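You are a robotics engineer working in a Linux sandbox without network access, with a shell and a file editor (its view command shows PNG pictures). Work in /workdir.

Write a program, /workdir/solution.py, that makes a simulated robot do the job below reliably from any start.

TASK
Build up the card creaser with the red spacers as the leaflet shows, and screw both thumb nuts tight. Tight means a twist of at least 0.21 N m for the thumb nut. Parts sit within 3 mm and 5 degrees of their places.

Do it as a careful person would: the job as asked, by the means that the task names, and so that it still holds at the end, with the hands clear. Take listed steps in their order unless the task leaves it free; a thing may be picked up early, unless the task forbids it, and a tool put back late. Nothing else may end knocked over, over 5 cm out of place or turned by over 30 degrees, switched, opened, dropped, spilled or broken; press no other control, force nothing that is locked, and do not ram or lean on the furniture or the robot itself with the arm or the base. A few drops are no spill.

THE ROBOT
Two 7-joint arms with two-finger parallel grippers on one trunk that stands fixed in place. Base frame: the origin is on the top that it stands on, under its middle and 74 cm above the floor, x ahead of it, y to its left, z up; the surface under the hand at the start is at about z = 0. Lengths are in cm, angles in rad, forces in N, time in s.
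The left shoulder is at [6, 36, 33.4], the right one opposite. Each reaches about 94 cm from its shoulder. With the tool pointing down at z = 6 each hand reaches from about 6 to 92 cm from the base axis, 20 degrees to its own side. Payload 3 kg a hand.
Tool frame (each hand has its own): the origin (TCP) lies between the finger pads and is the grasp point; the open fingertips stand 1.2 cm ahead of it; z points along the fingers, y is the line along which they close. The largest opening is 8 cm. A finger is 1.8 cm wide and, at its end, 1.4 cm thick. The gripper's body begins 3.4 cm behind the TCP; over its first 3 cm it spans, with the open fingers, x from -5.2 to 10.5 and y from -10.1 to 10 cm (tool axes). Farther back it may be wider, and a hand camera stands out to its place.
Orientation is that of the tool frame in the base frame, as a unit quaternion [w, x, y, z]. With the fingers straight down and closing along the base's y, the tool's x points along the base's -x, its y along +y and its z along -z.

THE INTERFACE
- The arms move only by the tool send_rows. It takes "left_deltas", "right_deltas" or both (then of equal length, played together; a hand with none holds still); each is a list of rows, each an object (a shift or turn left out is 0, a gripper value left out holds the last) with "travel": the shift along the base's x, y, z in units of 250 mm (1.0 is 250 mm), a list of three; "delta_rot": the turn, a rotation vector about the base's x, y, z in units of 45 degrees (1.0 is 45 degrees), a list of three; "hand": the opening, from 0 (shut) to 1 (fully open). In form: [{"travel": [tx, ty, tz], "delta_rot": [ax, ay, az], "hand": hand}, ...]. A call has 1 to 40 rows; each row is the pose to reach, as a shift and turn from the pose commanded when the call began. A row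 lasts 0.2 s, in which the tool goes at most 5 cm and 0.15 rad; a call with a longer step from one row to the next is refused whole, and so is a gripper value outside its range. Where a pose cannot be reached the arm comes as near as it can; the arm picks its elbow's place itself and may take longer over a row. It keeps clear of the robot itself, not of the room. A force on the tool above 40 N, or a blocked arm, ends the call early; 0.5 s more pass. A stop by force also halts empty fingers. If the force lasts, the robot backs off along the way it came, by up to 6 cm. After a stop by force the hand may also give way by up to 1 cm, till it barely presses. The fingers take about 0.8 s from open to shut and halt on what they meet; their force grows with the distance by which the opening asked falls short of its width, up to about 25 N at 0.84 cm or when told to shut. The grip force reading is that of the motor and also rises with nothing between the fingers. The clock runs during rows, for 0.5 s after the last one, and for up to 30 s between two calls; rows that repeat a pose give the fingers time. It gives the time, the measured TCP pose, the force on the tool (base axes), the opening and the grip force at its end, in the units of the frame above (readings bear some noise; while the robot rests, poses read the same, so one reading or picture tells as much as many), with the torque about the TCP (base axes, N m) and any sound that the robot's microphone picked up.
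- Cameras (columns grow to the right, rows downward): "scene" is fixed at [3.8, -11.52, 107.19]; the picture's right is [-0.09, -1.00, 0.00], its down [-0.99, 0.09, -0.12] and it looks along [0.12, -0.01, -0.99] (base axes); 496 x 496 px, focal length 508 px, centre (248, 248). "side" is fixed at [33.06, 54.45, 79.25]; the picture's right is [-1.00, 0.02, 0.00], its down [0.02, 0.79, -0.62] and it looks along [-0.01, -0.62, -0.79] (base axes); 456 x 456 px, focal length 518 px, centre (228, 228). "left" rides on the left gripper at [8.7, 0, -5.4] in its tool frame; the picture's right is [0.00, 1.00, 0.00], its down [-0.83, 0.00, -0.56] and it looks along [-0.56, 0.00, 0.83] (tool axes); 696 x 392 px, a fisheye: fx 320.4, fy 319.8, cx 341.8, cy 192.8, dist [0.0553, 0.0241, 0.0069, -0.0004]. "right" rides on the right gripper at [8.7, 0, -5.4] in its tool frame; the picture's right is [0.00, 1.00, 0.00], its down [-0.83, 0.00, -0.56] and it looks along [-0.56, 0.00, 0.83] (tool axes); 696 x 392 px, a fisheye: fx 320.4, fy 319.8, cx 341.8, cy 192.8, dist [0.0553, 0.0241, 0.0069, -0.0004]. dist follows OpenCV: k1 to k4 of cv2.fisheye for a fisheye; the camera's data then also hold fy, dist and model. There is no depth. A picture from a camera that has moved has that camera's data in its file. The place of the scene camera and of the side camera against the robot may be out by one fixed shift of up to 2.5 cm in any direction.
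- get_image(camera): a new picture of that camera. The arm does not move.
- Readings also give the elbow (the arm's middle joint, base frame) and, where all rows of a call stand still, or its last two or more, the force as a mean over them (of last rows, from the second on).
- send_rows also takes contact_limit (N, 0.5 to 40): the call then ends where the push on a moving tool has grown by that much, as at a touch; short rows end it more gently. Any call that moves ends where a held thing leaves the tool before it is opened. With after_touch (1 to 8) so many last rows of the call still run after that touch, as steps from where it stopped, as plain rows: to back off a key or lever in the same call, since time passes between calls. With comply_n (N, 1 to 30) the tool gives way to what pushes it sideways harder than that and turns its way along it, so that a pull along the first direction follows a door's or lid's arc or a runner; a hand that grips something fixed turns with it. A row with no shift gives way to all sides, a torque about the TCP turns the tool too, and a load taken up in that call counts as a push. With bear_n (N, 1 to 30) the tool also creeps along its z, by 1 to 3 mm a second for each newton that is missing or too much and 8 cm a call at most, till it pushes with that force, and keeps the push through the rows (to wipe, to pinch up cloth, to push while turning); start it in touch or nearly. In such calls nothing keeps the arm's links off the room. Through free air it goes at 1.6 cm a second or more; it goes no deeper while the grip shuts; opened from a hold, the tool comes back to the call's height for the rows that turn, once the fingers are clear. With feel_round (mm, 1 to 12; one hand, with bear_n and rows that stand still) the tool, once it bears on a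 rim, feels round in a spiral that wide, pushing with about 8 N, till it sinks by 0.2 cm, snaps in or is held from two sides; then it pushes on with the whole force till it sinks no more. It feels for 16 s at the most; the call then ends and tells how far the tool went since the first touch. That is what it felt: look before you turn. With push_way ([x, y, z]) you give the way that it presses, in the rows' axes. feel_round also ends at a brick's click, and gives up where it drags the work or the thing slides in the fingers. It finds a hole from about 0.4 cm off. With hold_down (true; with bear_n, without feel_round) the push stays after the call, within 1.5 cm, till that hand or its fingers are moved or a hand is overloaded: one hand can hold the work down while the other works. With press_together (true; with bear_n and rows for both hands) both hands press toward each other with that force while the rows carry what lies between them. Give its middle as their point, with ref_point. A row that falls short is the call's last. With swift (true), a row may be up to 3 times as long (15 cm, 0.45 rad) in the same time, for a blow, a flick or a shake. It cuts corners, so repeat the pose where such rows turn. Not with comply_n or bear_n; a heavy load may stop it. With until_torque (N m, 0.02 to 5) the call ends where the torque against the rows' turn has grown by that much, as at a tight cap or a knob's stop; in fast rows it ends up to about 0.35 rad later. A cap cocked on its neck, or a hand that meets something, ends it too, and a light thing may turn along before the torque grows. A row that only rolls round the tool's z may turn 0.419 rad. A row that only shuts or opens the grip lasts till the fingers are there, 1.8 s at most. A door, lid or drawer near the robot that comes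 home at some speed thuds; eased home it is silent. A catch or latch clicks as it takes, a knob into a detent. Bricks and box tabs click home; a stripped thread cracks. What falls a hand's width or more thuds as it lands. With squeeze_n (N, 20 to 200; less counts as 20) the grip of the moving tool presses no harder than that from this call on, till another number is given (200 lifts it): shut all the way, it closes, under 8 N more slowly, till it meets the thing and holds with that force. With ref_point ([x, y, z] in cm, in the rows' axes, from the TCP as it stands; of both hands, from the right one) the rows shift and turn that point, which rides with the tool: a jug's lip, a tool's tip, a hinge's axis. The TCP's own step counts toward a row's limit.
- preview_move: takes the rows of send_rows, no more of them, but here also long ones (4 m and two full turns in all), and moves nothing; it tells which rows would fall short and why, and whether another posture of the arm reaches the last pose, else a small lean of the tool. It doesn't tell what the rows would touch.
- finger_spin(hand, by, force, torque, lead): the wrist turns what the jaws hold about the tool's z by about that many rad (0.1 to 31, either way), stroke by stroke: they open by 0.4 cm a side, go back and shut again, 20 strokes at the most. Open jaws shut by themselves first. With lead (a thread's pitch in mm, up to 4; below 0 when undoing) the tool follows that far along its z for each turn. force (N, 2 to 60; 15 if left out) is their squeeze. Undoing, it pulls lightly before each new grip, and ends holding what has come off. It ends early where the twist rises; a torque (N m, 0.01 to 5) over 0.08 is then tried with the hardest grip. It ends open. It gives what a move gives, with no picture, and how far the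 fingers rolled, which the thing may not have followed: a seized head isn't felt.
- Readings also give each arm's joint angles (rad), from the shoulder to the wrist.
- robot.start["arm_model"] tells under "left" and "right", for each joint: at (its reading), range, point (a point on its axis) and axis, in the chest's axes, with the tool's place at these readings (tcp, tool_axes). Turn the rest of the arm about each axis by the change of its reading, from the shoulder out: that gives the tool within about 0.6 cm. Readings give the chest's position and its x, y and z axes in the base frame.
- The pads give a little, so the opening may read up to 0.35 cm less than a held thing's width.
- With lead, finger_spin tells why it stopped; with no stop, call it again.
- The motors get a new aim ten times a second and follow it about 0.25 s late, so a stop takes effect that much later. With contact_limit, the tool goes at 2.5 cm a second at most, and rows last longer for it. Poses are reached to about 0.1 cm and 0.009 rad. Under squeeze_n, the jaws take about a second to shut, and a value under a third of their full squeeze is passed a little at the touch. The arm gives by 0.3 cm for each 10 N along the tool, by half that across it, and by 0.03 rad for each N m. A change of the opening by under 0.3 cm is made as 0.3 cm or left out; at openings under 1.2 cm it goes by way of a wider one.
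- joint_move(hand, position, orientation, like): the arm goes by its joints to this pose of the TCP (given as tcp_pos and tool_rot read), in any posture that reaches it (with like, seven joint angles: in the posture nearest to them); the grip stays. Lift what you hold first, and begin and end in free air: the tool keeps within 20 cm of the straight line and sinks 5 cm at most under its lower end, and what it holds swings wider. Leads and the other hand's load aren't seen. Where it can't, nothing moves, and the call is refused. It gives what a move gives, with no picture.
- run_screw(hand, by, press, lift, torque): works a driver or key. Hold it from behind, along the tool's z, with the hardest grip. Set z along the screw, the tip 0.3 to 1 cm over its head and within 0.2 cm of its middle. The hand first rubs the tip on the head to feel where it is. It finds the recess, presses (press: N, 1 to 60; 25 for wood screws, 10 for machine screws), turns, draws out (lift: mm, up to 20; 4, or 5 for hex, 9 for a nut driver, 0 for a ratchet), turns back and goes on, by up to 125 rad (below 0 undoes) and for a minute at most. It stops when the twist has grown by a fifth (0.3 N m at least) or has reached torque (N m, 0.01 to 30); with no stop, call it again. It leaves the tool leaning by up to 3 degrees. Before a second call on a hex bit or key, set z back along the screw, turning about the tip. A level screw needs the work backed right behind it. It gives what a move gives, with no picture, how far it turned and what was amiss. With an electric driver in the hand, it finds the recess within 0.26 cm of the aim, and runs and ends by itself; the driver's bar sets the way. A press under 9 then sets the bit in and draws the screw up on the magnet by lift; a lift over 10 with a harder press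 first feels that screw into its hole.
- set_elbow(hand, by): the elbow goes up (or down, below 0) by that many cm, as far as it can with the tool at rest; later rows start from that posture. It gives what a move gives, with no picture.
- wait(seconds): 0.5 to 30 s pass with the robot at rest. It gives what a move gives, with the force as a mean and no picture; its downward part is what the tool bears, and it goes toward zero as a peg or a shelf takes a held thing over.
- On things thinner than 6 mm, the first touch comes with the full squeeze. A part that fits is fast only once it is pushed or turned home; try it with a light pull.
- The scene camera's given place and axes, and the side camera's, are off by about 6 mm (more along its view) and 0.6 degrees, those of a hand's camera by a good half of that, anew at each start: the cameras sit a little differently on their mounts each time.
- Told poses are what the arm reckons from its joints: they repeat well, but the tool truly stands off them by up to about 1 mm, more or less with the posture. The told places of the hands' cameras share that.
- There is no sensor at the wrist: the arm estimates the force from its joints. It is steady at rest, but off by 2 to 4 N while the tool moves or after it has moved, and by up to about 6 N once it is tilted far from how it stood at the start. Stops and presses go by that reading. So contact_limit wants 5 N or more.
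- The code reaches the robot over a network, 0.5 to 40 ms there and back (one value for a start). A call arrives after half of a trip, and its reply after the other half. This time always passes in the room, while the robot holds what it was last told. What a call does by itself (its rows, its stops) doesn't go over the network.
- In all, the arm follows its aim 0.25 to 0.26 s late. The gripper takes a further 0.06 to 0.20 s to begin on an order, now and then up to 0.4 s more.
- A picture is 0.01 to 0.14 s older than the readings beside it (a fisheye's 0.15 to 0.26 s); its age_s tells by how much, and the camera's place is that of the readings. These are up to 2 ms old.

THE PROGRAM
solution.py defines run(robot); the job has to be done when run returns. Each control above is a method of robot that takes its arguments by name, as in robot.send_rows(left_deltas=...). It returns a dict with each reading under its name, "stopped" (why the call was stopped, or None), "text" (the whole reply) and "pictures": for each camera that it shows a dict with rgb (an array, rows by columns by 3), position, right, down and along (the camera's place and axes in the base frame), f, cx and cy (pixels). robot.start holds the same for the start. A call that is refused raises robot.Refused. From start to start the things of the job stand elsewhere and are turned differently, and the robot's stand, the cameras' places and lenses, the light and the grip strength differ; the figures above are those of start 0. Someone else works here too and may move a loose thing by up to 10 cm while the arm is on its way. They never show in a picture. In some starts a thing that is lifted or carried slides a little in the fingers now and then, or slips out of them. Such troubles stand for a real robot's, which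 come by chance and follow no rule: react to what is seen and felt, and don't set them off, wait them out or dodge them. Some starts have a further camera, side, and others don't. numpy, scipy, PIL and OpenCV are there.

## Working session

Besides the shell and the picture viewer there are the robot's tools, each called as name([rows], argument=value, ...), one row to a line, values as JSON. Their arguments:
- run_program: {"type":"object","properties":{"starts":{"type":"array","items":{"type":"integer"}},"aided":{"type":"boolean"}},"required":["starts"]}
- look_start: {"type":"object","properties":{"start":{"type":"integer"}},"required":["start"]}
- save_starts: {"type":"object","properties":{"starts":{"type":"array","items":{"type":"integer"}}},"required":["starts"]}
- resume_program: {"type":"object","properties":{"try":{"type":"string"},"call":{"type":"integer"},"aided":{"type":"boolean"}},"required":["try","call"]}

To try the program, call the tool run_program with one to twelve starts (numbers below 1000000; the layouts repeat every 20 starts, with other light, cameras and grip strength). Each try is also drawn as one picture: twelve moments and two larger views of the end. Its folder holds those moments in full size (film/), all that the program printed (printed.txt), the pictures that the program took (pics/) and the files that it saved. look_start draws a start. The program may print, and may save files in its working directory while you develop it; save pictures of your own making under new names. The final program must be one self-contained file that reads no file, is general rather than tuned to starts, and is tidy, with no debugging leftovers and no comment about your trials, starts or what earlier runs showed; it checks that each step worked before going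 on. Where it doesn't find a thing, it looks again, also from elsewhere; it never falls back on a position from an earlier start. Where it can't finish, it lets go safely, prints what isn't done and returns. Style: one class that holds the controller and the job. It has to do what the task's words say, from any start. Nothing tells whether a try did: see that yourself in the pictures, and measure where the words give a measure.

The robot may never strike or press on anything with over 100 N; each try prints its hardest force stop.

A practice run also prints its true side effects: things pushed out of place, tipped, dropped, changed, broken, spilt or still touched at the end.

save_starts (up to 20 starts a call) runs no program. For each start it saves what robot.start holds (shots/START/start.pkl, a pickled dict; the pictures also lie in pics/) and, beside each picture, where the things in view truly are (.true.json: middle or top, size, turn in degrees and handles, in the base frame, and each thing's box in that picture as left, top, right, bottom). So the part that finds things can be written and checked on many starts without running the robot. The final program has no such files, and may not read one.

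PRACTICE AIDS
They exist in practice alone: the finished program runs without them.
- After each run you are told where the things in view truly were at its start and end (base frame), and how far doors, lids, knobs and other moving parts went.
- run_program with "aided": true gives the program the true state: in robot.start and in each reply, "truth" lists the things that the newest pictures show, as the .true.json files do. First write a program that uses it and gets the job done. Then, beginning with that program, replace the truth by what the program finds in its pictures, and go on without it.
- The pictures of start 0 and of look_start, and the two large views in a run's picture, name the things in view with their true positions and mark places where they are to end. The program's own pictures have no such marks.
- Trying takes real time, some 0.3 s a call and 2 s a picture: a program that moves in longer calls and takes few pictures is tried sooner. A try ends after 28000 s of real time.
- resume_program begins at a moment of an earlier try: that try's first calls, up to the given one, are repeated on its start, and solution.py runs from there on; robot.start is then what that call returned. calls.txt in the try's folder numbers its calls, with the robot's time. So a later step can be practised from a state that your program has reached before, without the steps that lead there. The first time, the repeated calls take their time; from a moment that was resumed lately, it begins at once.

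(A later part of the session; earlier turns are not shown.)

View /workdir/v/scenes0.png

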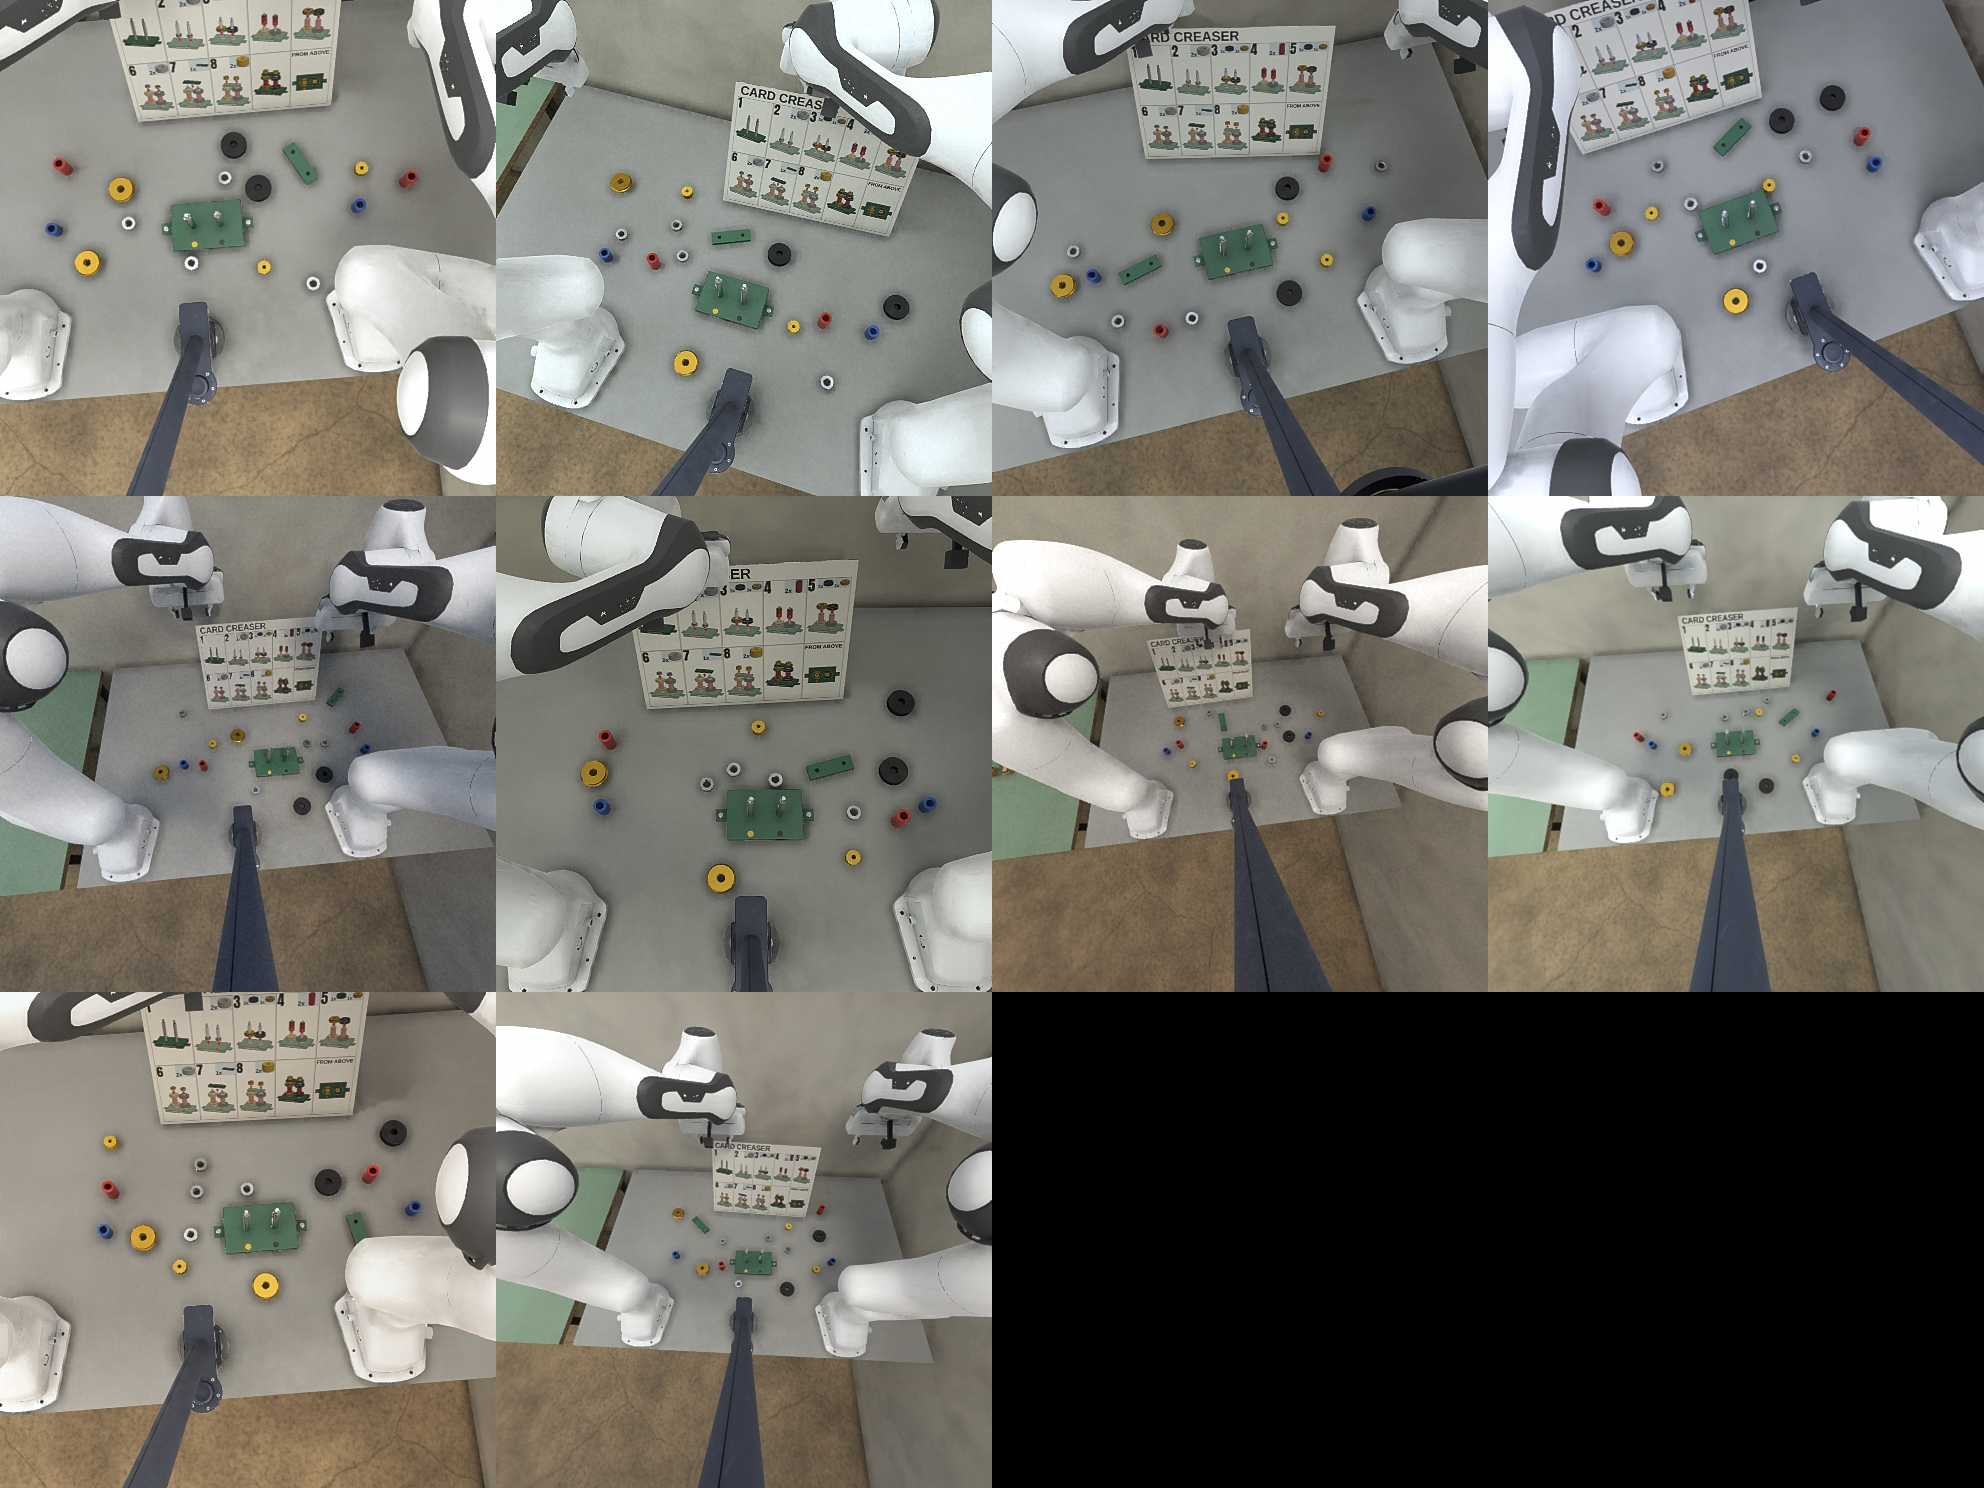

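View /workdir/v/scenes1.png

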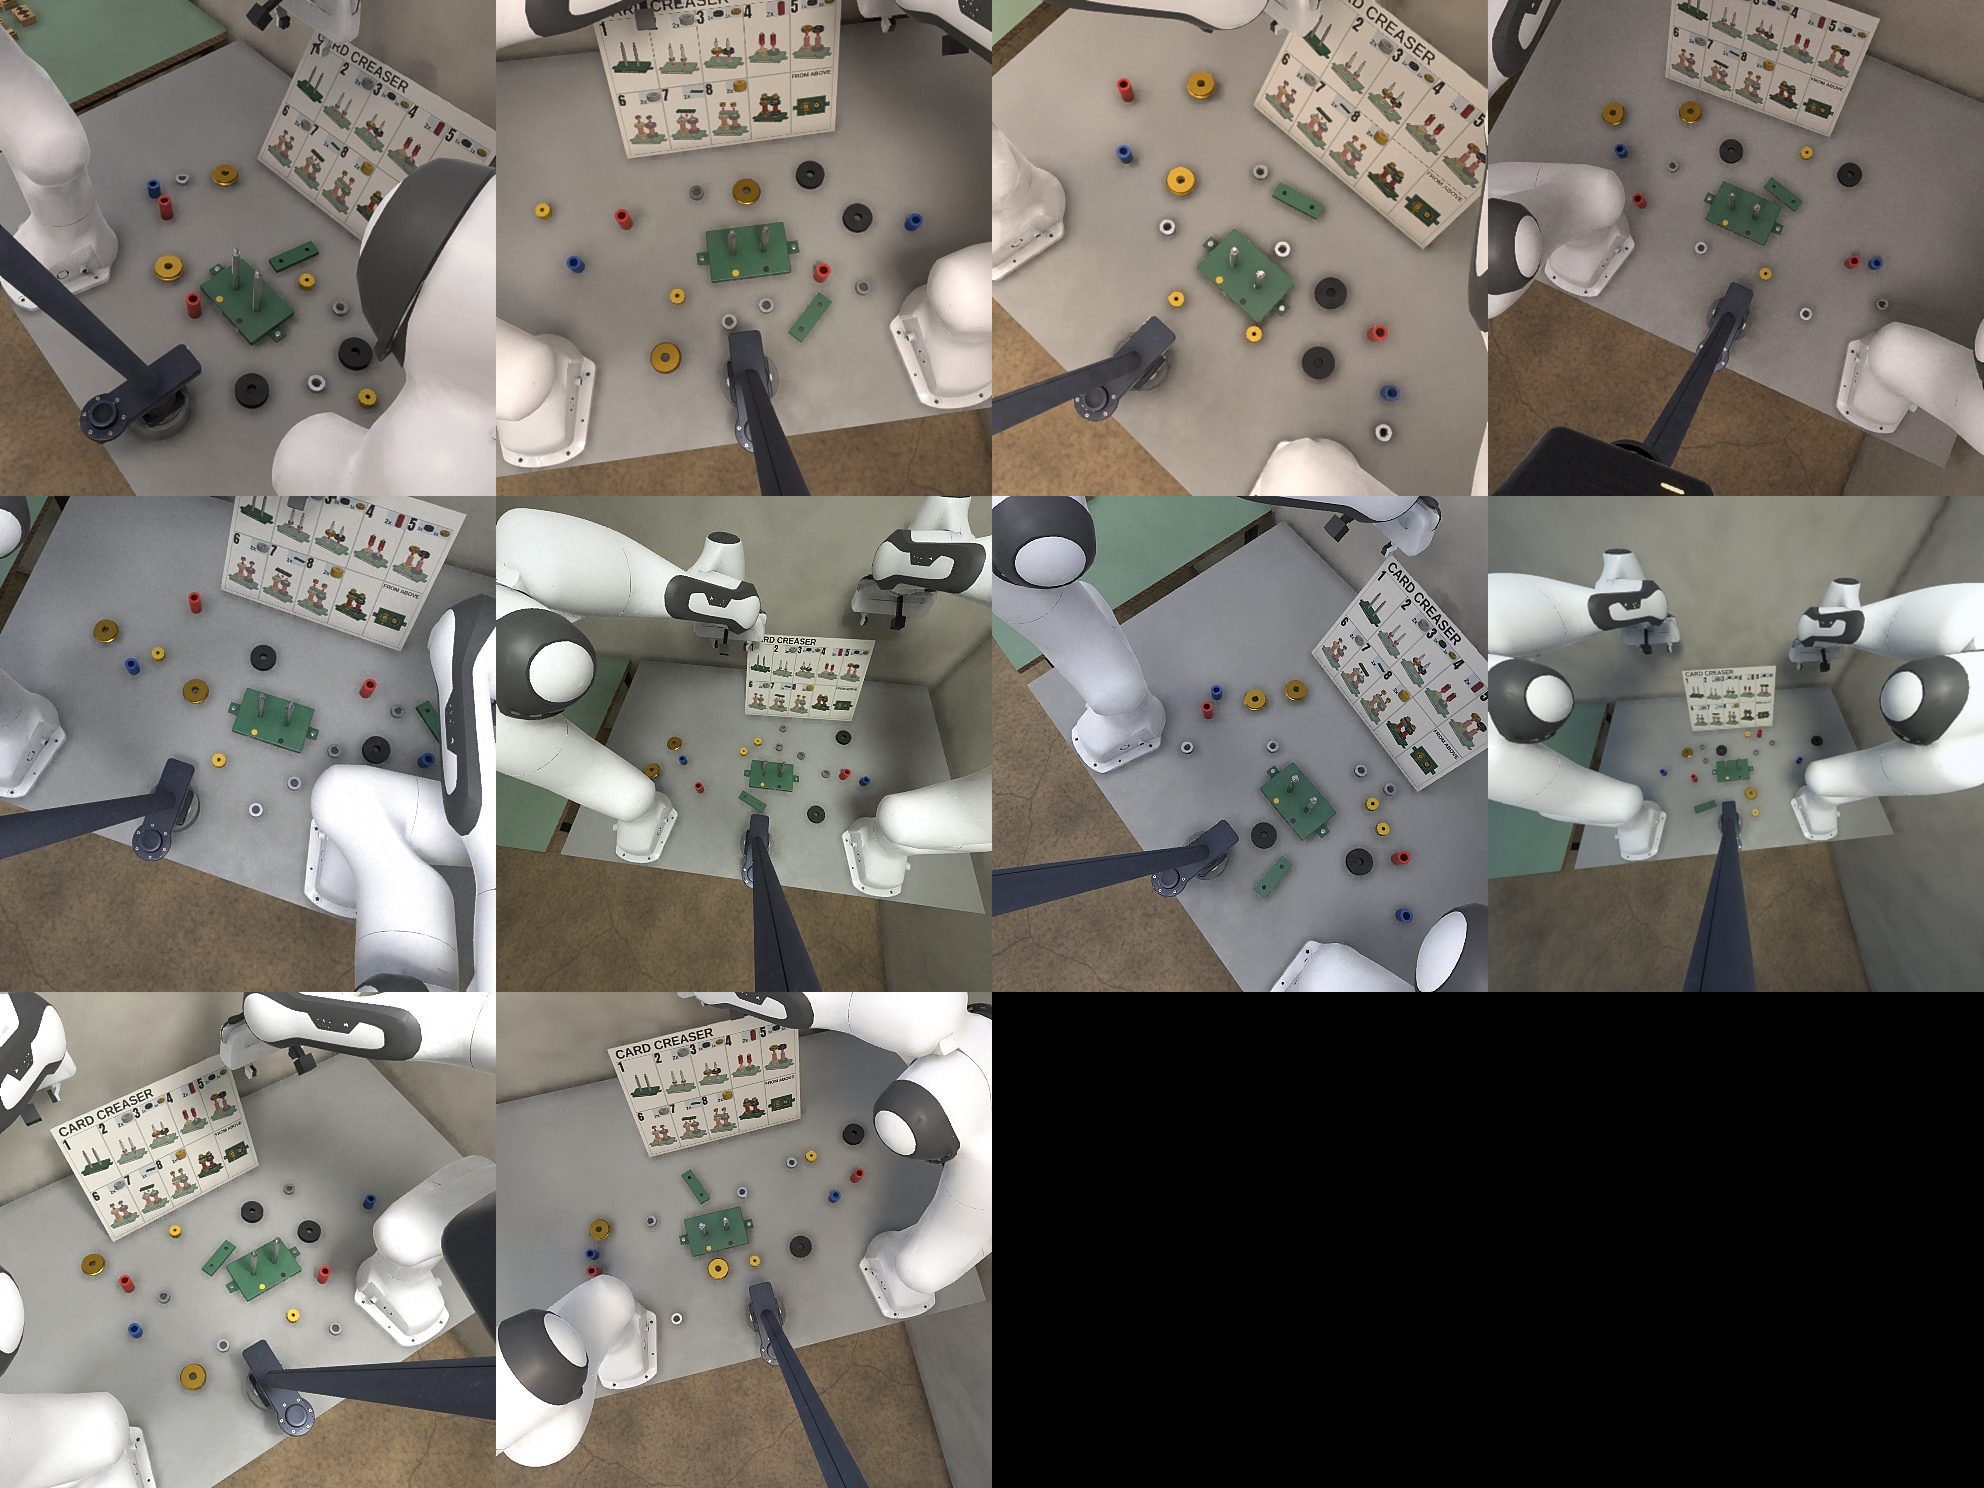

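```bash
cd /workdir; cat > truth.py <<'E'
import json,glob,pickle,numpy as np
def truth(i):
    T={}
    for f in sorted(glob.glob(f'shots/{i}/pics/*.true.json')):
        for t in json.load(open(f))['things']:
            T[(t['name'],tuple(t['centre']))]=t
    return [T[k] for k in sorted(T)]
if __name__=='__main__':
  for i in range(20):
    s=pickle.load(open(f'shots/{i}/start.pkl','rb'))
    print('==',i,s['left_tcp_pos'],s['right_tcp_pos'],s['left_tool_rot'],s['chest position'],s['arm_model']['left']['point'][0],s['arm_model']['right']['point'][0],'scene',s['pictures']['scene']['position'],s['pictures']['scene']['f'],s['pictures']['scene']['rgb'].shape,s['pictures']['left']['f'],s['pictures']['left']['rgb'].shape)
    d={}
    for t in truth(i): d.setdefault(t['name'],[]).append((t['centre'][0],t['centre'][1])+((t['yaw'],) if t['name'] in('shaft bridge','creaser leaflet') or 'base' in t['name'] else ()))
    print('   ',d)
E
python3 truth.py
```

```text
== 0 [55.28, 4.64, 37.3] [40.89, -45.41, 36.56] [0.0, 0.0, 1.0, 0.0] [-0.02, 0.01, 33.4] [6.0, 36.0, 0.0] [6.0, -36.0, 0.0] scene [  3.8  -11.52 107.19] 508.5 (496, 496, 3) 320.4 (392, 696, 3)
    {'creaser leaflet': [(57.3, -10.5, -90.0)], 'creasing wheel': [(17.5, 22.4), (32.6, 14.7)], 'long spacer': [(29.6, -45.7), (38.2, 26.4)], 'rubber roller': [(30.6, -14.4), (40.4, -9.9)], 'shaft bridge': [(35.4, -23.8, 29.0)], 'short spacer': [(25.0, -35.0)], 'steel collar': [(9.5, -24.1), (15.7, 0.8), (25.2, 13.5), (33.4, -7.4)], 'thumb nut': [(13.7, -14.2), (33.0, -36.5)]}
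== 1 [44.58, 50.26, 34.84] [53.56, -3.35, 40.24] [0.001, 0.0, 1.0, 0.0] [0.01, -0.01, 33.4] [6.0, 36.0, 0.0] [6.0, -36.0, 0.0] scene [ -4.3   -4.28 104.54] 468.2 (496, 496, 3) 320.4 (392, 696, 3)
    {'creaser leaflet': [(58.4, -3.3, -87.0)], 'creasing wheel': [(6.8, 12.4), (44.9, 43.7)], 'long spacer': [(24.4, -14.2), (26.6, 27.3)], 'rubber roller': [(32.6, -29.4), (37.4, -0.4)], 'shaft bridge': [(38.6, 12.1, 113.0)], 'short spacer': [(25.0, 39.0)], 'steel collar': [(11.8, -18.0), (30.4, 21.7), (31.4, 37.9), (37.6, 25.9)], 'thumb nut': [(21.3, -8.1), (47.0, 26.4)]}
== 2 [59.56, 6.15, 32.26] [45.69, -45.48, 30.58] [0.0, 0.0, 1.0, 0.0] [-0.0, -0.04, 33.4] [6.0, 36.0, 0.0] [6.0, -36.0, 0.0] scene [ -5.89   3.69 106.48] 479.0 (496, 496, 3) 320.4 (392, 696, 3)
    {'creaser leaflet': [(56.2, -9.7, -102.0)], 'creasing wheel': [(24.6, 36.1), (33.7, 12.0)], 'long spacer': [(9.6, 16.6), (39.3, -28.4)], 'rubber roller': [(11.4, -12.3), (35.7, -18.4)], 'shaft bridge': [(24.4, 18.9, -75.0)], 'short spacer': [(25.0, -35.0)], 'steel collar': [(10.9, 9.8), (14.0, 25.5), (31.9, 32.8), (36.2, -41.8)], 'thumb nut': [(16.7, -22.4), (28.5, -15.3)]}
== 3 [42.04, 32.72, 39.82] [51.39, -10.42, 35.5] [0.0, 0.0, 1.0, 0.0] [-0.01, 0.01, 33.4] [6.0, 36.0, 0.0] [6.0, -36.0, 0.0] scene [  3.23  15.64 104.46] 489.3 (496, 496, 3) 320.4 (392, 696, 3)
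    {'creaser leaflet': [(58.8, 12.8, -92.0)], 'creasing wheel': [(7.7, 13.4), (27.6, 32.1)], 'long spacer': [(31.6, -24.6), (36.1, 33.4)], 'rubber roller': [(41.7, -9.9), (42.8, -22.6)], 'shaft bridge': [(42.1, 1.6, -63.0)], 'short spacer': [(25.0, 39.0)], 'steel collar': [(12.9, 6.1), (30.7, 15.4), (32.1, -11.8), (41.3, 19.4)], 'thumb nut': [(28.6, -1.9), (31.5, 23.9)]}
== 4 [61.83, 10.15, 31.95] [46.34, -32.78, 33.61] [0.0, 0.0, 1.0, 0.0] [-0.01, 0.01, 33.4] [6.0, 36.0, 0.0] [6.0, -36.0, 0.0] scene [-8.72 -0.66 86.26] 255.0 (496, 496, 3) 320.4 (392, 696, 3)
    {'creaser leaflet': [(57.4, -10.8, -89.0)], 'creasing wheel': [(23.2, 27.0), (35.0, -0.3)], 'long spacer': [(23.6, 12.2), (33.4, -43.1)], 'rubber roller': [(7.4, -19.3), (17.3, -28.8)], 'shaft bridge': [(48.6, -40.2, -44.0)], 'short spacer': [(25.0, -45.0)], 'steel collar': [(14.0, -4.8), (29.0, -31.4), (29.5, -25.1), (46.4, 20.1)], 'thumb nut': [(32.2, 9.0), (40.0, -25.3)]}
== 5 [50.04, 13.02, 35.56] [60.22, -29.29, 34.87] [0.0, 0.0, 1.0, 0.0] [0.01, -0.01, 33.4] [6.0, 36.0, 0.0] [6.0, -36.0, 0.0] scene [  0.53   1.22 102.13] 516.9 (496, 496, 3) 320.4 (392, 696, 3)
    {'creaser leaflet': [(57.2, 1.2, -87.0)], 'creasing wheel': [(11.3, 5.5), (32.1, 31.4)], 'long spacer': [(22.2, -29.2), (38.8, 28.8)], 'rubber roller': [(32.3, -29.3), (47.4, -32.4)], 'shaft bridge': [(33.2, -16.5, -75.0)], 'steel collar': [(23.8, -20.5), (29.7, 8.5), (30.5, -5.3), (32.8, 3.1)], 'thumb nut': [(15.0, -19.7), (41.9, -2.0)]}
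== 6 [55.8, 4.46, 30.17] [43.88, -30.07, 36.76] [0.0, 0.0, 1.0, 0.0] [0.01, -0.01, 33.42] [6.0, 36.0, 0.0] [6.0, -36.0, 0.0] scene [-9.26 -0.74 85.88] 202.6 (496, 496, 3) 320.4 (392, 696, 3)
    {'creaser leaflet': [(58.6, 8.4, -88.0)], 'creasing wheel': [(10.5, 1.2), (39.8, 23.6)], 'long spacer': [(22.4, -14.1), (27.3, 23.1)], 'rubber roller': [(26.0, -26.4), (39.7, -27.5)], 'shaft bridge': [(37.3, 3.3, -176.0)], 'short spacer': [(25.0, -35.0)], 'steel collar': [(15.9, -16.5), (32.2, -15.9), (32.7, -22.3), (42.9, 9.3)], 'thumb nut': [(17.9, 18.1), (35.9, -43.8)]}
== 7 [55.69, 11.91, 39.1] [44.18, -32.08, 40.1] [-0.001, -0.001, 1.0, 0.0] [-0.02, -0.01, 33.4] [6.0, 36.0, 0.0] [6.0, -36.0, 0.0] scene [-9.35 -0.51 85.81] 229.0 (496, 496, 3) 320.4 (392, 696, 3)
    {'creaser leaflet': [(57.0, -7.3, -89.0)], 'creasing wheel': [(7.5, 23.0), (22.6, 16.7)], 'long spacer': [(28.5, 34.3), (40.9, -44.5)], 'rubber roller': [(5.9, -13.0), (10.6, -0.3)], 'shaft bridge': [(33.2, -26.0, 127.0)], 'short spacer': [(25.0, -35.0)], 'steel collar': [(35.2, 0.4), (37.1, -8.3), (38.2, 25.6), (41.9, -17.8)], 'thumb nut': [(15.2, -25.4), (36.0, -13.8)]}
== 8 [54.52, -4.74, 37.55] [53.68, -44.73, 34.89] [0.0, 0.0, 1.0, 0.0] [-0.01, 0.0, 33.41] [6.0, 36.0, 0.0] [6.0, -36.0, 0.0] scene [ -2.09  -9.29 107.67] 529.8 (496, 496, 3) 320.4 (392, 696, 3)
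    {'creaser leaflet': [(57.6, -14.5, -91.0)], 'creasing wheel': [(11.3, -13.0), (23.3, 11.3)], 'long spacer': [(32.8, -36.9), (33.6, 17.5)], 'rubber roller': [(32.3, -28.1), (42.4, -43.4)], 'shaft bridge': [(20.5, -33.4, -169.0)], 'short spacer': [(25.0, -45.0)], 'steel collar': [(23.1, 1.5), (32.1, -10.9), (32.4, -0.2), (38.4, -1.4)], 'thumb nut': [(16.5, 4.1), (44.9, 17.6)]}
== 9 [54.42, 12.21, 34.21] [56.44, -40.31, 34.29] [0.0, 0.0, 1.0, 0.0] [-0.01, 0.01, 33.39] [6.0, 36.0, 0.0] [6.0, -36.0, 0.0] scene [-8.58  0.31 86.35] 217.8 (496, 496, 3) 320.4 (392, 696, 3)
    {'creaser leaflet': [(57.0, -5.6, -92.0)], 'creasing wheel': [(19.9, 17.5), (45.8, 32.0)], 'long spacer': [(20.9, 9.7), (49.6, -32.9)], 'rubber roller': [(13.2, -16.4), (37.1, -31.5)], 'shaft bridge': [(40.4, 21.1, -135.0)], 'steel collar': [(14.3, 2.6), (29.9, -17.4), (32.6, 10.4), (35.0, -9.1)], 'thumb nut': [(21.5, -28.5), (40.9, -18.2)]}
== 10 [48.41, 23.64, 35.97] [56.47, -23.62, 35.98] [0.0, -0.002, 1.0, -0.002] [0.0, 0.01, 33.39] [6.0, 36.0, 0.0] [6.0, -36.0, 0.0] scene [-10.93 -35.89  93.18] 594.5 (496, 496, 3) 320.4 (392, 696, 3)
    {'creaser leaflet': [(58.5, 13.0, -87.0)], 'creasing wheel': [(16.5, 21.3), (39.2, 33.5)], 'long spacer': [(14.9, 11.1), (23.7, 32.7)], 'rubber roller': [(13.3, -7.0), (31.2, -12.9)], 'shaft bridge': [(36.7, 8.9, -11.0)], 'short spacer': [(25.0, 39.0)], 'steel collar': [(22.3, -12.7), (31.5, 38.3), (35.5, -4.8), (40.7, -8.3)], 'thumb nut': [(26.9, -19.8), (34.4, 2.9)]}
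== 11 [55.37, 8.27, 32.57] [43.97, -29.85, 36.06] [0.0, 0.0, 1.0, 0.0] [0.01, -0.0, 33.4] [6.0, 36.0, 0.0] [6.0, -36.0, 0.0] scene [ -6.29   2.74 101.3 ] 554.7 (496, 496, 3) 320.4 (392, 696, 3)
    {'creaser leaflet': [(55.9, -2.7, -89.0)], 'creasing wheel': [(5.9, 14.2), (35.7, -4.4)], 'long spacer': [(17.3, -15.8), (32.4, 19.4)], 'rubber roller': [(27.5, -24.8), (37.6, -17.2)], 'shaft bridge': [(9.8, -12.6, 134.0)], 'short spacer': [(25.0, -35.0)], 'steel collar': [(10.9, 2.1), (12.9, -4.9), (14.0, -23.3), (36.8, 5.3)], 'thumb nut': [(16.7, 11.0), (36.6, 34.8)]}
== 12 [48.06, 19.01, 32.17] [51.49, -25.01, 40.44] [0.0, 0.0, 1.0, 0.0] [-0.01, 0.01, 33.39] [6.0, 36.0, 0.0] [6.0, -36.0, 0.0] scene [  6.71 -14.38 106.2 ] 590.3 (496, 496, 3) 320.4 (392, 696, 3)
    {'creaser leaflet': [(58.7, -2.5, -90.0)], 'creasing wheel': [(28.5, 17.9), (45.2, 28.6)], 'long spacer': [(31.1, -26.8), (34.1, 37.7)], 'rubber roller': [(20.6, -22.7), (31.4, -16.3)], 'shaft bridge': [(40.5, -0.6, -76.0)], 'short spacer': [(25.0, 29.0)], 'steel collar': [(19.3, -38.4), (20.4, 13.6), (31.5, -4.6), (39.8, 8.3)], 'thumb nut': [(11.9, 3.1), (16.7, -11.1)]}
== 13 [37.58, 51.08, 40.85] [57.32, -36.01, 38.93] [0.0, 0.001, 1.0, 0.0] [-0.0, -0.01, 33.4] [6.0, 36.0, 0.0] [6.0, -36.0, 0.0] scene [ -0.48   0.   120.53] 525.9 (496, 496, 3) 320.4 (392, 696, 3)
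    {'creasing wheel': [(32.6, 45.0), (40.6, 28.5)], 'long spacer': [(15.9, 29.7), (23.0, -20.0)], 'rubber roller': [(35.8, 15.7), (42.0, -11.8)], 'shaft bridge': [(31.4, 0.4, -105.0)], 'short spacer': [(25.0, 39.0)], 'steel collar': [(8.2, -15.2), (12.0, 12.5), (17.3, -30.0), (26.9, 26.7)], 'thumb nut': [(12.7, -3.3), (42.6, -0.6)]}
== 14 [55.43, -7.66, 31.29] [30.15, -42.09, 33.72] [-0.001, -0.001, 1.0, 0.0] [-0.02, -0.0, 33.41] [6.0, 36.0, 0.0] [6.0, -36.0, 0.0] scene [ -9.92 -17.9  106.05] 527.0 (496, 496, 3) 320.4 (392, 696, 3)
    {'creaser leaflet': [(57.8, -13.7, -92.0)], 'creasing wheel': [(24.3, 4.5), (31.2, 27.9)], 'long spacer': [(35.9, -29.6), (43.0, 11.3)], 'rubber roller': [(24.2, -35.0), (36.2, -6.6)], 'shaft bridge': [(33.8, -45.0, -133.0)], 'short spacer': [(25.0, -45.0)], 'steel collar': [(4.6, -15.5), (12.2, -21.1), (21.3, -26.9), (33.8, -37.1)], 'thumb nut': [(11.7, -5.2), (29.6, 15.0)]}
== 15 [53.39, 14.6, 29.85] [61.59, -28.81, 35.82] [0.001, 0.001, 1.0, 0.0] [-0.0, -0.01, 33.41] [6.0, 36.0, 0.0] [6.0, -36.0, 0.0] scene [-8.38  0.93 86.54] 255.4 (496, 496, 3) 320.4 (392, 696, 3)
    {'creaser leaflet': [(58.6, -11.1, -87.0)], 'creasing wheel': [(20.1, 39.2), (31.7, 34.0)], 'long spacer': [(15.5, 21.0), (26.4, -28.0)], 'rubber roller': [(11.8, -18.5), (42.0, -28.9)], 'shaft bridge': [(13.6, 2.7, 65.0)], 'short spacer': [(25.0, 29.0)], 'steel collar': [(26.5, -22.0), (32.5, -13.2), (35.0, -5.0), (43.4, -6.0)], 'thumb nut': [(31.3, 7.8), (36.0, 3.1)]}
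== 16 [53.93, 21.54, 40.72] [58.39, -16.15, 39.58] [0.0, 0.0, 1.0, 0.0] [-0.01, -0.01, 33.42] [6.0, 36.0, 0.0] [6.0, -36.0, 0.0] scene [  1.69 -10.58 103.71] 464.2 (496, 496, 3) 320.4 (392, 696, 3)
    {'creaser leaflet': [(57.9, 1.6, -96.0)], 'creasing wheel': [(31.3, 22.0), (40.7, 17.9)], 'long spacer': [(20.4, 26.4), (32.3, -26.1)], 'rubber roller': [(12.6, -4.3), (25.2, -21.4)], 'shaft bridge': [(8.6, -12.3, 10.0)], 'steel collar': [(11.4, 22.4), (27.2, 10.3), (39.4, -6.7), (41.6, -14.0)], 'thumb nut': [(34.0, -19.4), (35.9, -13.9)]}
== 17 [61.68, 22.77, 37.93] [53.1, -37.95, 32.81] [0.0, 0.0, 1.0, 0.0] [0.01, -0.01, 33.39] [6.0, 36.0, 0.0] [6.0, -36.0, 0.0] scene [-8.12 -0.72 86.73] 194.5 (496, 496, 3) 320.4 (392, 696, 3)
    {'creaser leaflet': [(56.4, -5.1, -91.0)], 'creasing wheel': [(11.9, -10.0), (34.6, 18.4)], 'long spacer': [(20.6, 14.6), (41.1, -18.2)], 'rubber roller': [(34.3, 1.6), (35.0, -46.8)], 'shaft bridge': [(8.1, 10.3, 104.0)], 'short spacer': [(25.0, -35.0)], 'steel collar': [(29.7, 9.7), (31.6, -15.2), (36.2, -24.2), (37.4, 11.1)], 'thumb nut': [(3.5, -10.7), (41.8, -12.2)]}
== 18 [56.98, 15.97, 40.06] [44.2, -26.19, 39.97] [0.0, 0.0, 1.0, -0.001] [-0.01, -0.01, 33.4] [6.0, 36.0, 0.0] [6.0, -36.0, 0.0] scene [-12.44  12.21 104.43] 475.6 (496, 496, 3) 320.4 (392, 696, 3)
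    {'creaser leaflet': [(58.3, -6.3, -88.0)], 'creasing wheel': [(10.0, 12.8), (44.8, 20.8)], 'long spacer': [(14.5, -23.5), (35.5, 16.0)], 'rubber roller': [(26.1, -27.6), (37.9, -18.6)], 'shaft bridge': [(31.3, -5.4, 113.0)], 'steel collar': [(3.1, -19.0), (12.6, 4.1), (29.2, 10.2), (38.9, -30.2)], 'thumb nut': [(10.3, -12.5), (42.7, 0.3)]}
== 19 [43.64, 51.01, 34.44] [66.49, -6.92, 29.95] [-0.001, 0.001, 1.0, 0.0] [-0.01, -0.02, 33.39] [6.0, 36.0, 0.0] [6.0, -36.0, 0.0] scene [  2.5    4.49 112.04] 432.3 (496, 496, 3) 320.4 (392, 696, 3)
    {'creaser leaflet': [(57.4, -1.0, -89.0)], 'creasing wheel': [(13.9, 8.7), (31.0, 36.2)], 'long spacer': [(20.4, 39.0), (28.9, -32.1)], 'rubber roller': [(14.5, -13.2), (40.6, -34.8)], 'shaft bridge': [(36.5, 9.6, 21.0)], 'short spacer': [(25.0, 39.0)], 'steel collar': [(4.2, 21.7), (30.1, 22.9), (32.0, -2.0), (36.8, -16.6)], 'thumb nut': [(13.7, -0.8), (37.2, -22.1)]}
```

look_start(start=5)

```text
t: 0.0
left_tcp_pos: [50.04, 13.02, 35.56]
left_tool_rot: [0.0, 0.0, 1.0, 0.0]
left_force: [0.0, 0.0, 0.0]
left_torque: [0.0, 0.0, 0.0]
left_opening: 8.0
left_grip_force: 0.1
left_joint angles: [0.391, -0.169, 0.086, 2.199, 0.016, 1.112, 0.468]
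left_elbow: [8.3, 34.32, 65.91]
right_tcp_pos: [60.22, -29.29, 34.87]
right_tool_rot: [-0.001, 0.0, 1.0, -0.001]
right_force: [0.0, 0.0, 0.0]
right_torque: [0.0, 0.0, 0.0]
right_opening: 8.0
right_grip_force: 0.1
right_joint angles: [0.079, -0.016, 0.044, 2.044, 0.0, 1.115, 0.124]
right_elbow: [13.69, -34.99, 65.09]
chest position: [0.01, -0.01, 33.4]
chest axes: [[1.0, 0.0, 0.0], [0.0, 1.0, 0.0], [0.0, 0.0, 1.0]]
pictures: runs/002_start5/pics/000_scene.png, runs/002_start5/pics/000_right.png, runs/002_start5/pics/000_left.png, runs/002_start5/pics/000_side.png
```

```bash
cd /workdir; python3 -c "
from PIL import Image
im=Image.new('RGB',(696*3,392*4))
k=0
for i,c in [(0,'left'),(1,'right'),(2,'left'),(3,'right'),(4,'left'),(5,'left'),(6,'left'),(8,'left'),(11,'left'),(14,'left'),(19,'right'),(16,'right')]:
    im.paste(Image.open(f'shots/{i}/pics/000_{c}.png').rotate(180),((k%3)*696,(k//3)*392));k+=1
im.save('v/leaf.png')
"
```

```text
(no output)
```

View /workdir/v/leaf.png

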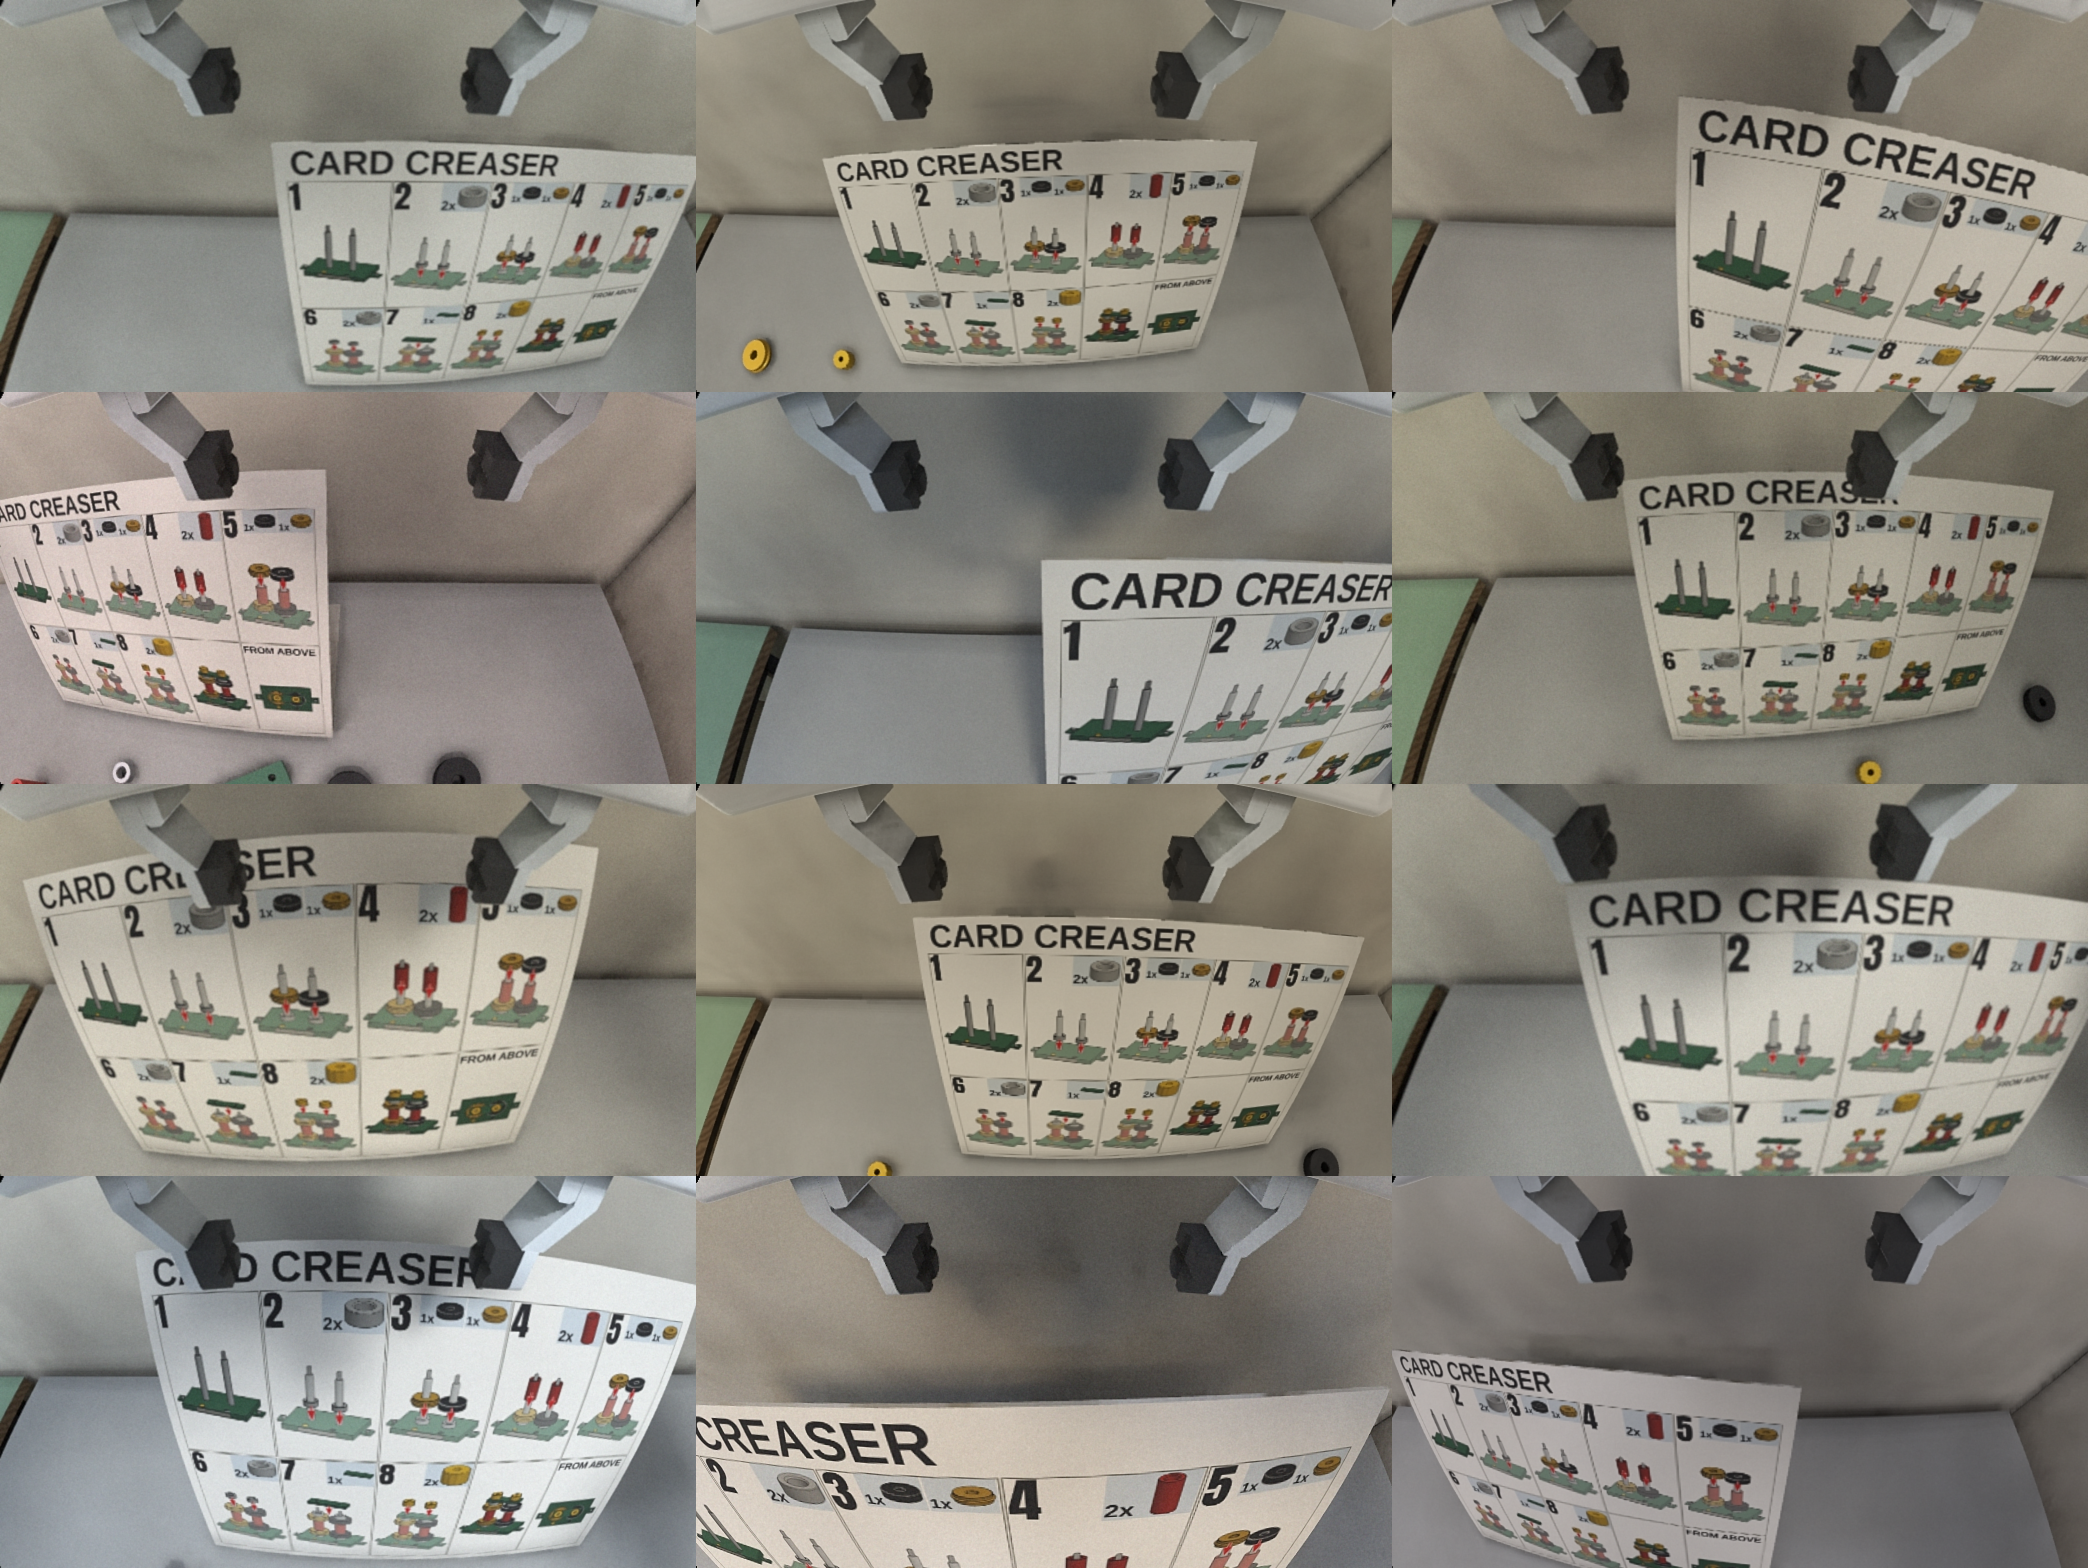

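View /workdir/runs/002_start5/pics/000_scene.png

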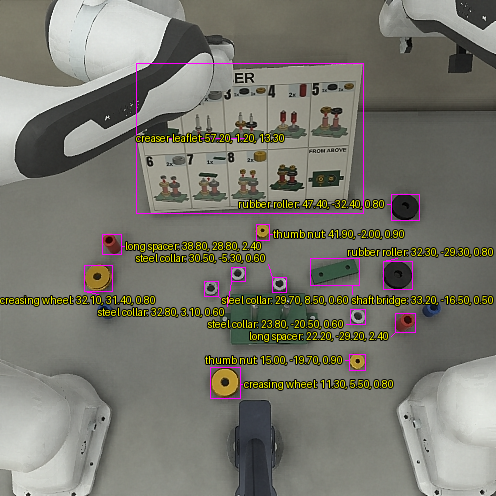

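```bash
cd /workdir; cat > devlib.py <<'E'
import numpy as np, pickle
from scipy.spatial.transform import Rotation as Rot
def q2R(q): return Rot.from_quat([q[1],q[2],q[3],q[0]]).as_matrix()
def R2q(R):
    x,y,z,w=Rot.from_matrix(R).as_quat(); return [float(w),float(x),float(y),float(z)]
DOWN=np.diag([-1.,1,-1])
def ori(yaw,tilt=0):
    # tilt>0: camera side goes up ; degrees
    return Rot.from_euler('z',yaw,degrees=True).as_matrix()@Rot.from_euler('y',tilt,degrees=True).as_matrix()@DOWN
class Dev:
    def __init__(s,robot):
        s.r=robot; s.st=robot.start; s.n=0; s.log=[]
    def pose(s,h): return np.array(s.st[h+'_tcp_pos'],float),q2R(s.st[h+'_tool_rot'])
    def upd(s,r):
        s.st={**s.st,**r}
        if r.get('stopped'): print('STOPPED',r['stopped'])
        return r
    def move(s,h,p,R=None,hand=None,step=4.0,**kw):
        p0,R0=s.pose(h); p=np.array(p,float)
        if R is None: R=R0
        rv=Rot.from_matrix(R@R0.T).as_rotvec()
        n=int(max(1,np.ceil(np.linalg.norm(p-p0)/step),np.ceil(np.linalg.norm(rv)/0.14)))
        rows=[]
        for i in range(1,n+1):
            row={'travel':list((p-p0)*i/n/25),'delta_rot':list(rv*i/n/(np.pi/4))}
            if hand is not None: row['hand']=hand
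            rows.append(row)
        r=s.upd(s.r.send_rows(**{h+'_deltas':rows},**kw))
        p1,R1=s.pose(h)
        e=np.linalg.norm(p1-p); a=np.linalg.norm(Rot.from_matrix(R@R1.T).as_rotvec())
        if e>0.4 or a>0.03: print('SHORT',h,p,p1,a,r['text'][:600])
        return r
    def pic(s,c,name=None):
        r=s.r.get_image(camera=c); pic=r['pictures'][c]
        s.log.append((name,c,pic,{k:v for k,v in {**s.st,**r}.items() if k!='pictures'}))
        return pic
    def save(s): pickle.dump(s.log,open('log.pkl','wb'))
E
cat > solution.py <<'E'
import sys; sys.path.insert(0,'/workdir')
from devlib import *
def run(robot):
    d=Dev(robot)
    r=d.move('left',[42,-2,32],ori(0)); print(r['text']); print(list(r['pictures']))
    d.pic('left','leaf1')
    d.move('left',[42,-18,28],ori(0)); d.pic('left','leaf2')
    d.move('left',[30,-3,24],ori(0)); d.pic('left','base1')
    d.move('left',[24,-3,19],ori(0)); d.pic('left','base2')
    d.move('left',[24,-3,22],ori(90)); d.pic('left','base3')
    d.move('left',[26,-3,26],ori(-90)); d.pic('left','base4')
    d.move('left',[30,10,30],ori(0))
    d.move('left',[30,10,30],ori(-90,-45)); 
    d.move('right',[30,-20,30],ori(0)); d.pic('left','g1');d.pic('side','g1');d.pic('scene','g1')
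    d.move('right',[30,-20,20],ori(0)); d.pic('left','g2')
    d.move('right',[30,-20,20],ori(90)); d.pic('left','g3')
    d.move('right',[30,-20,20],ori(-90)); d.pic('left','g3')
    r=robot.preview_move(right_deltas=[{'travel':[-0.8,-0.6,-0.7]}]); print(r)
    r=robot.preview_move(right_deltas=[{'travel':[-1.0,0.8,-0.7]}]); print(r)
    d.save()
E
```

```text
(no output)
```

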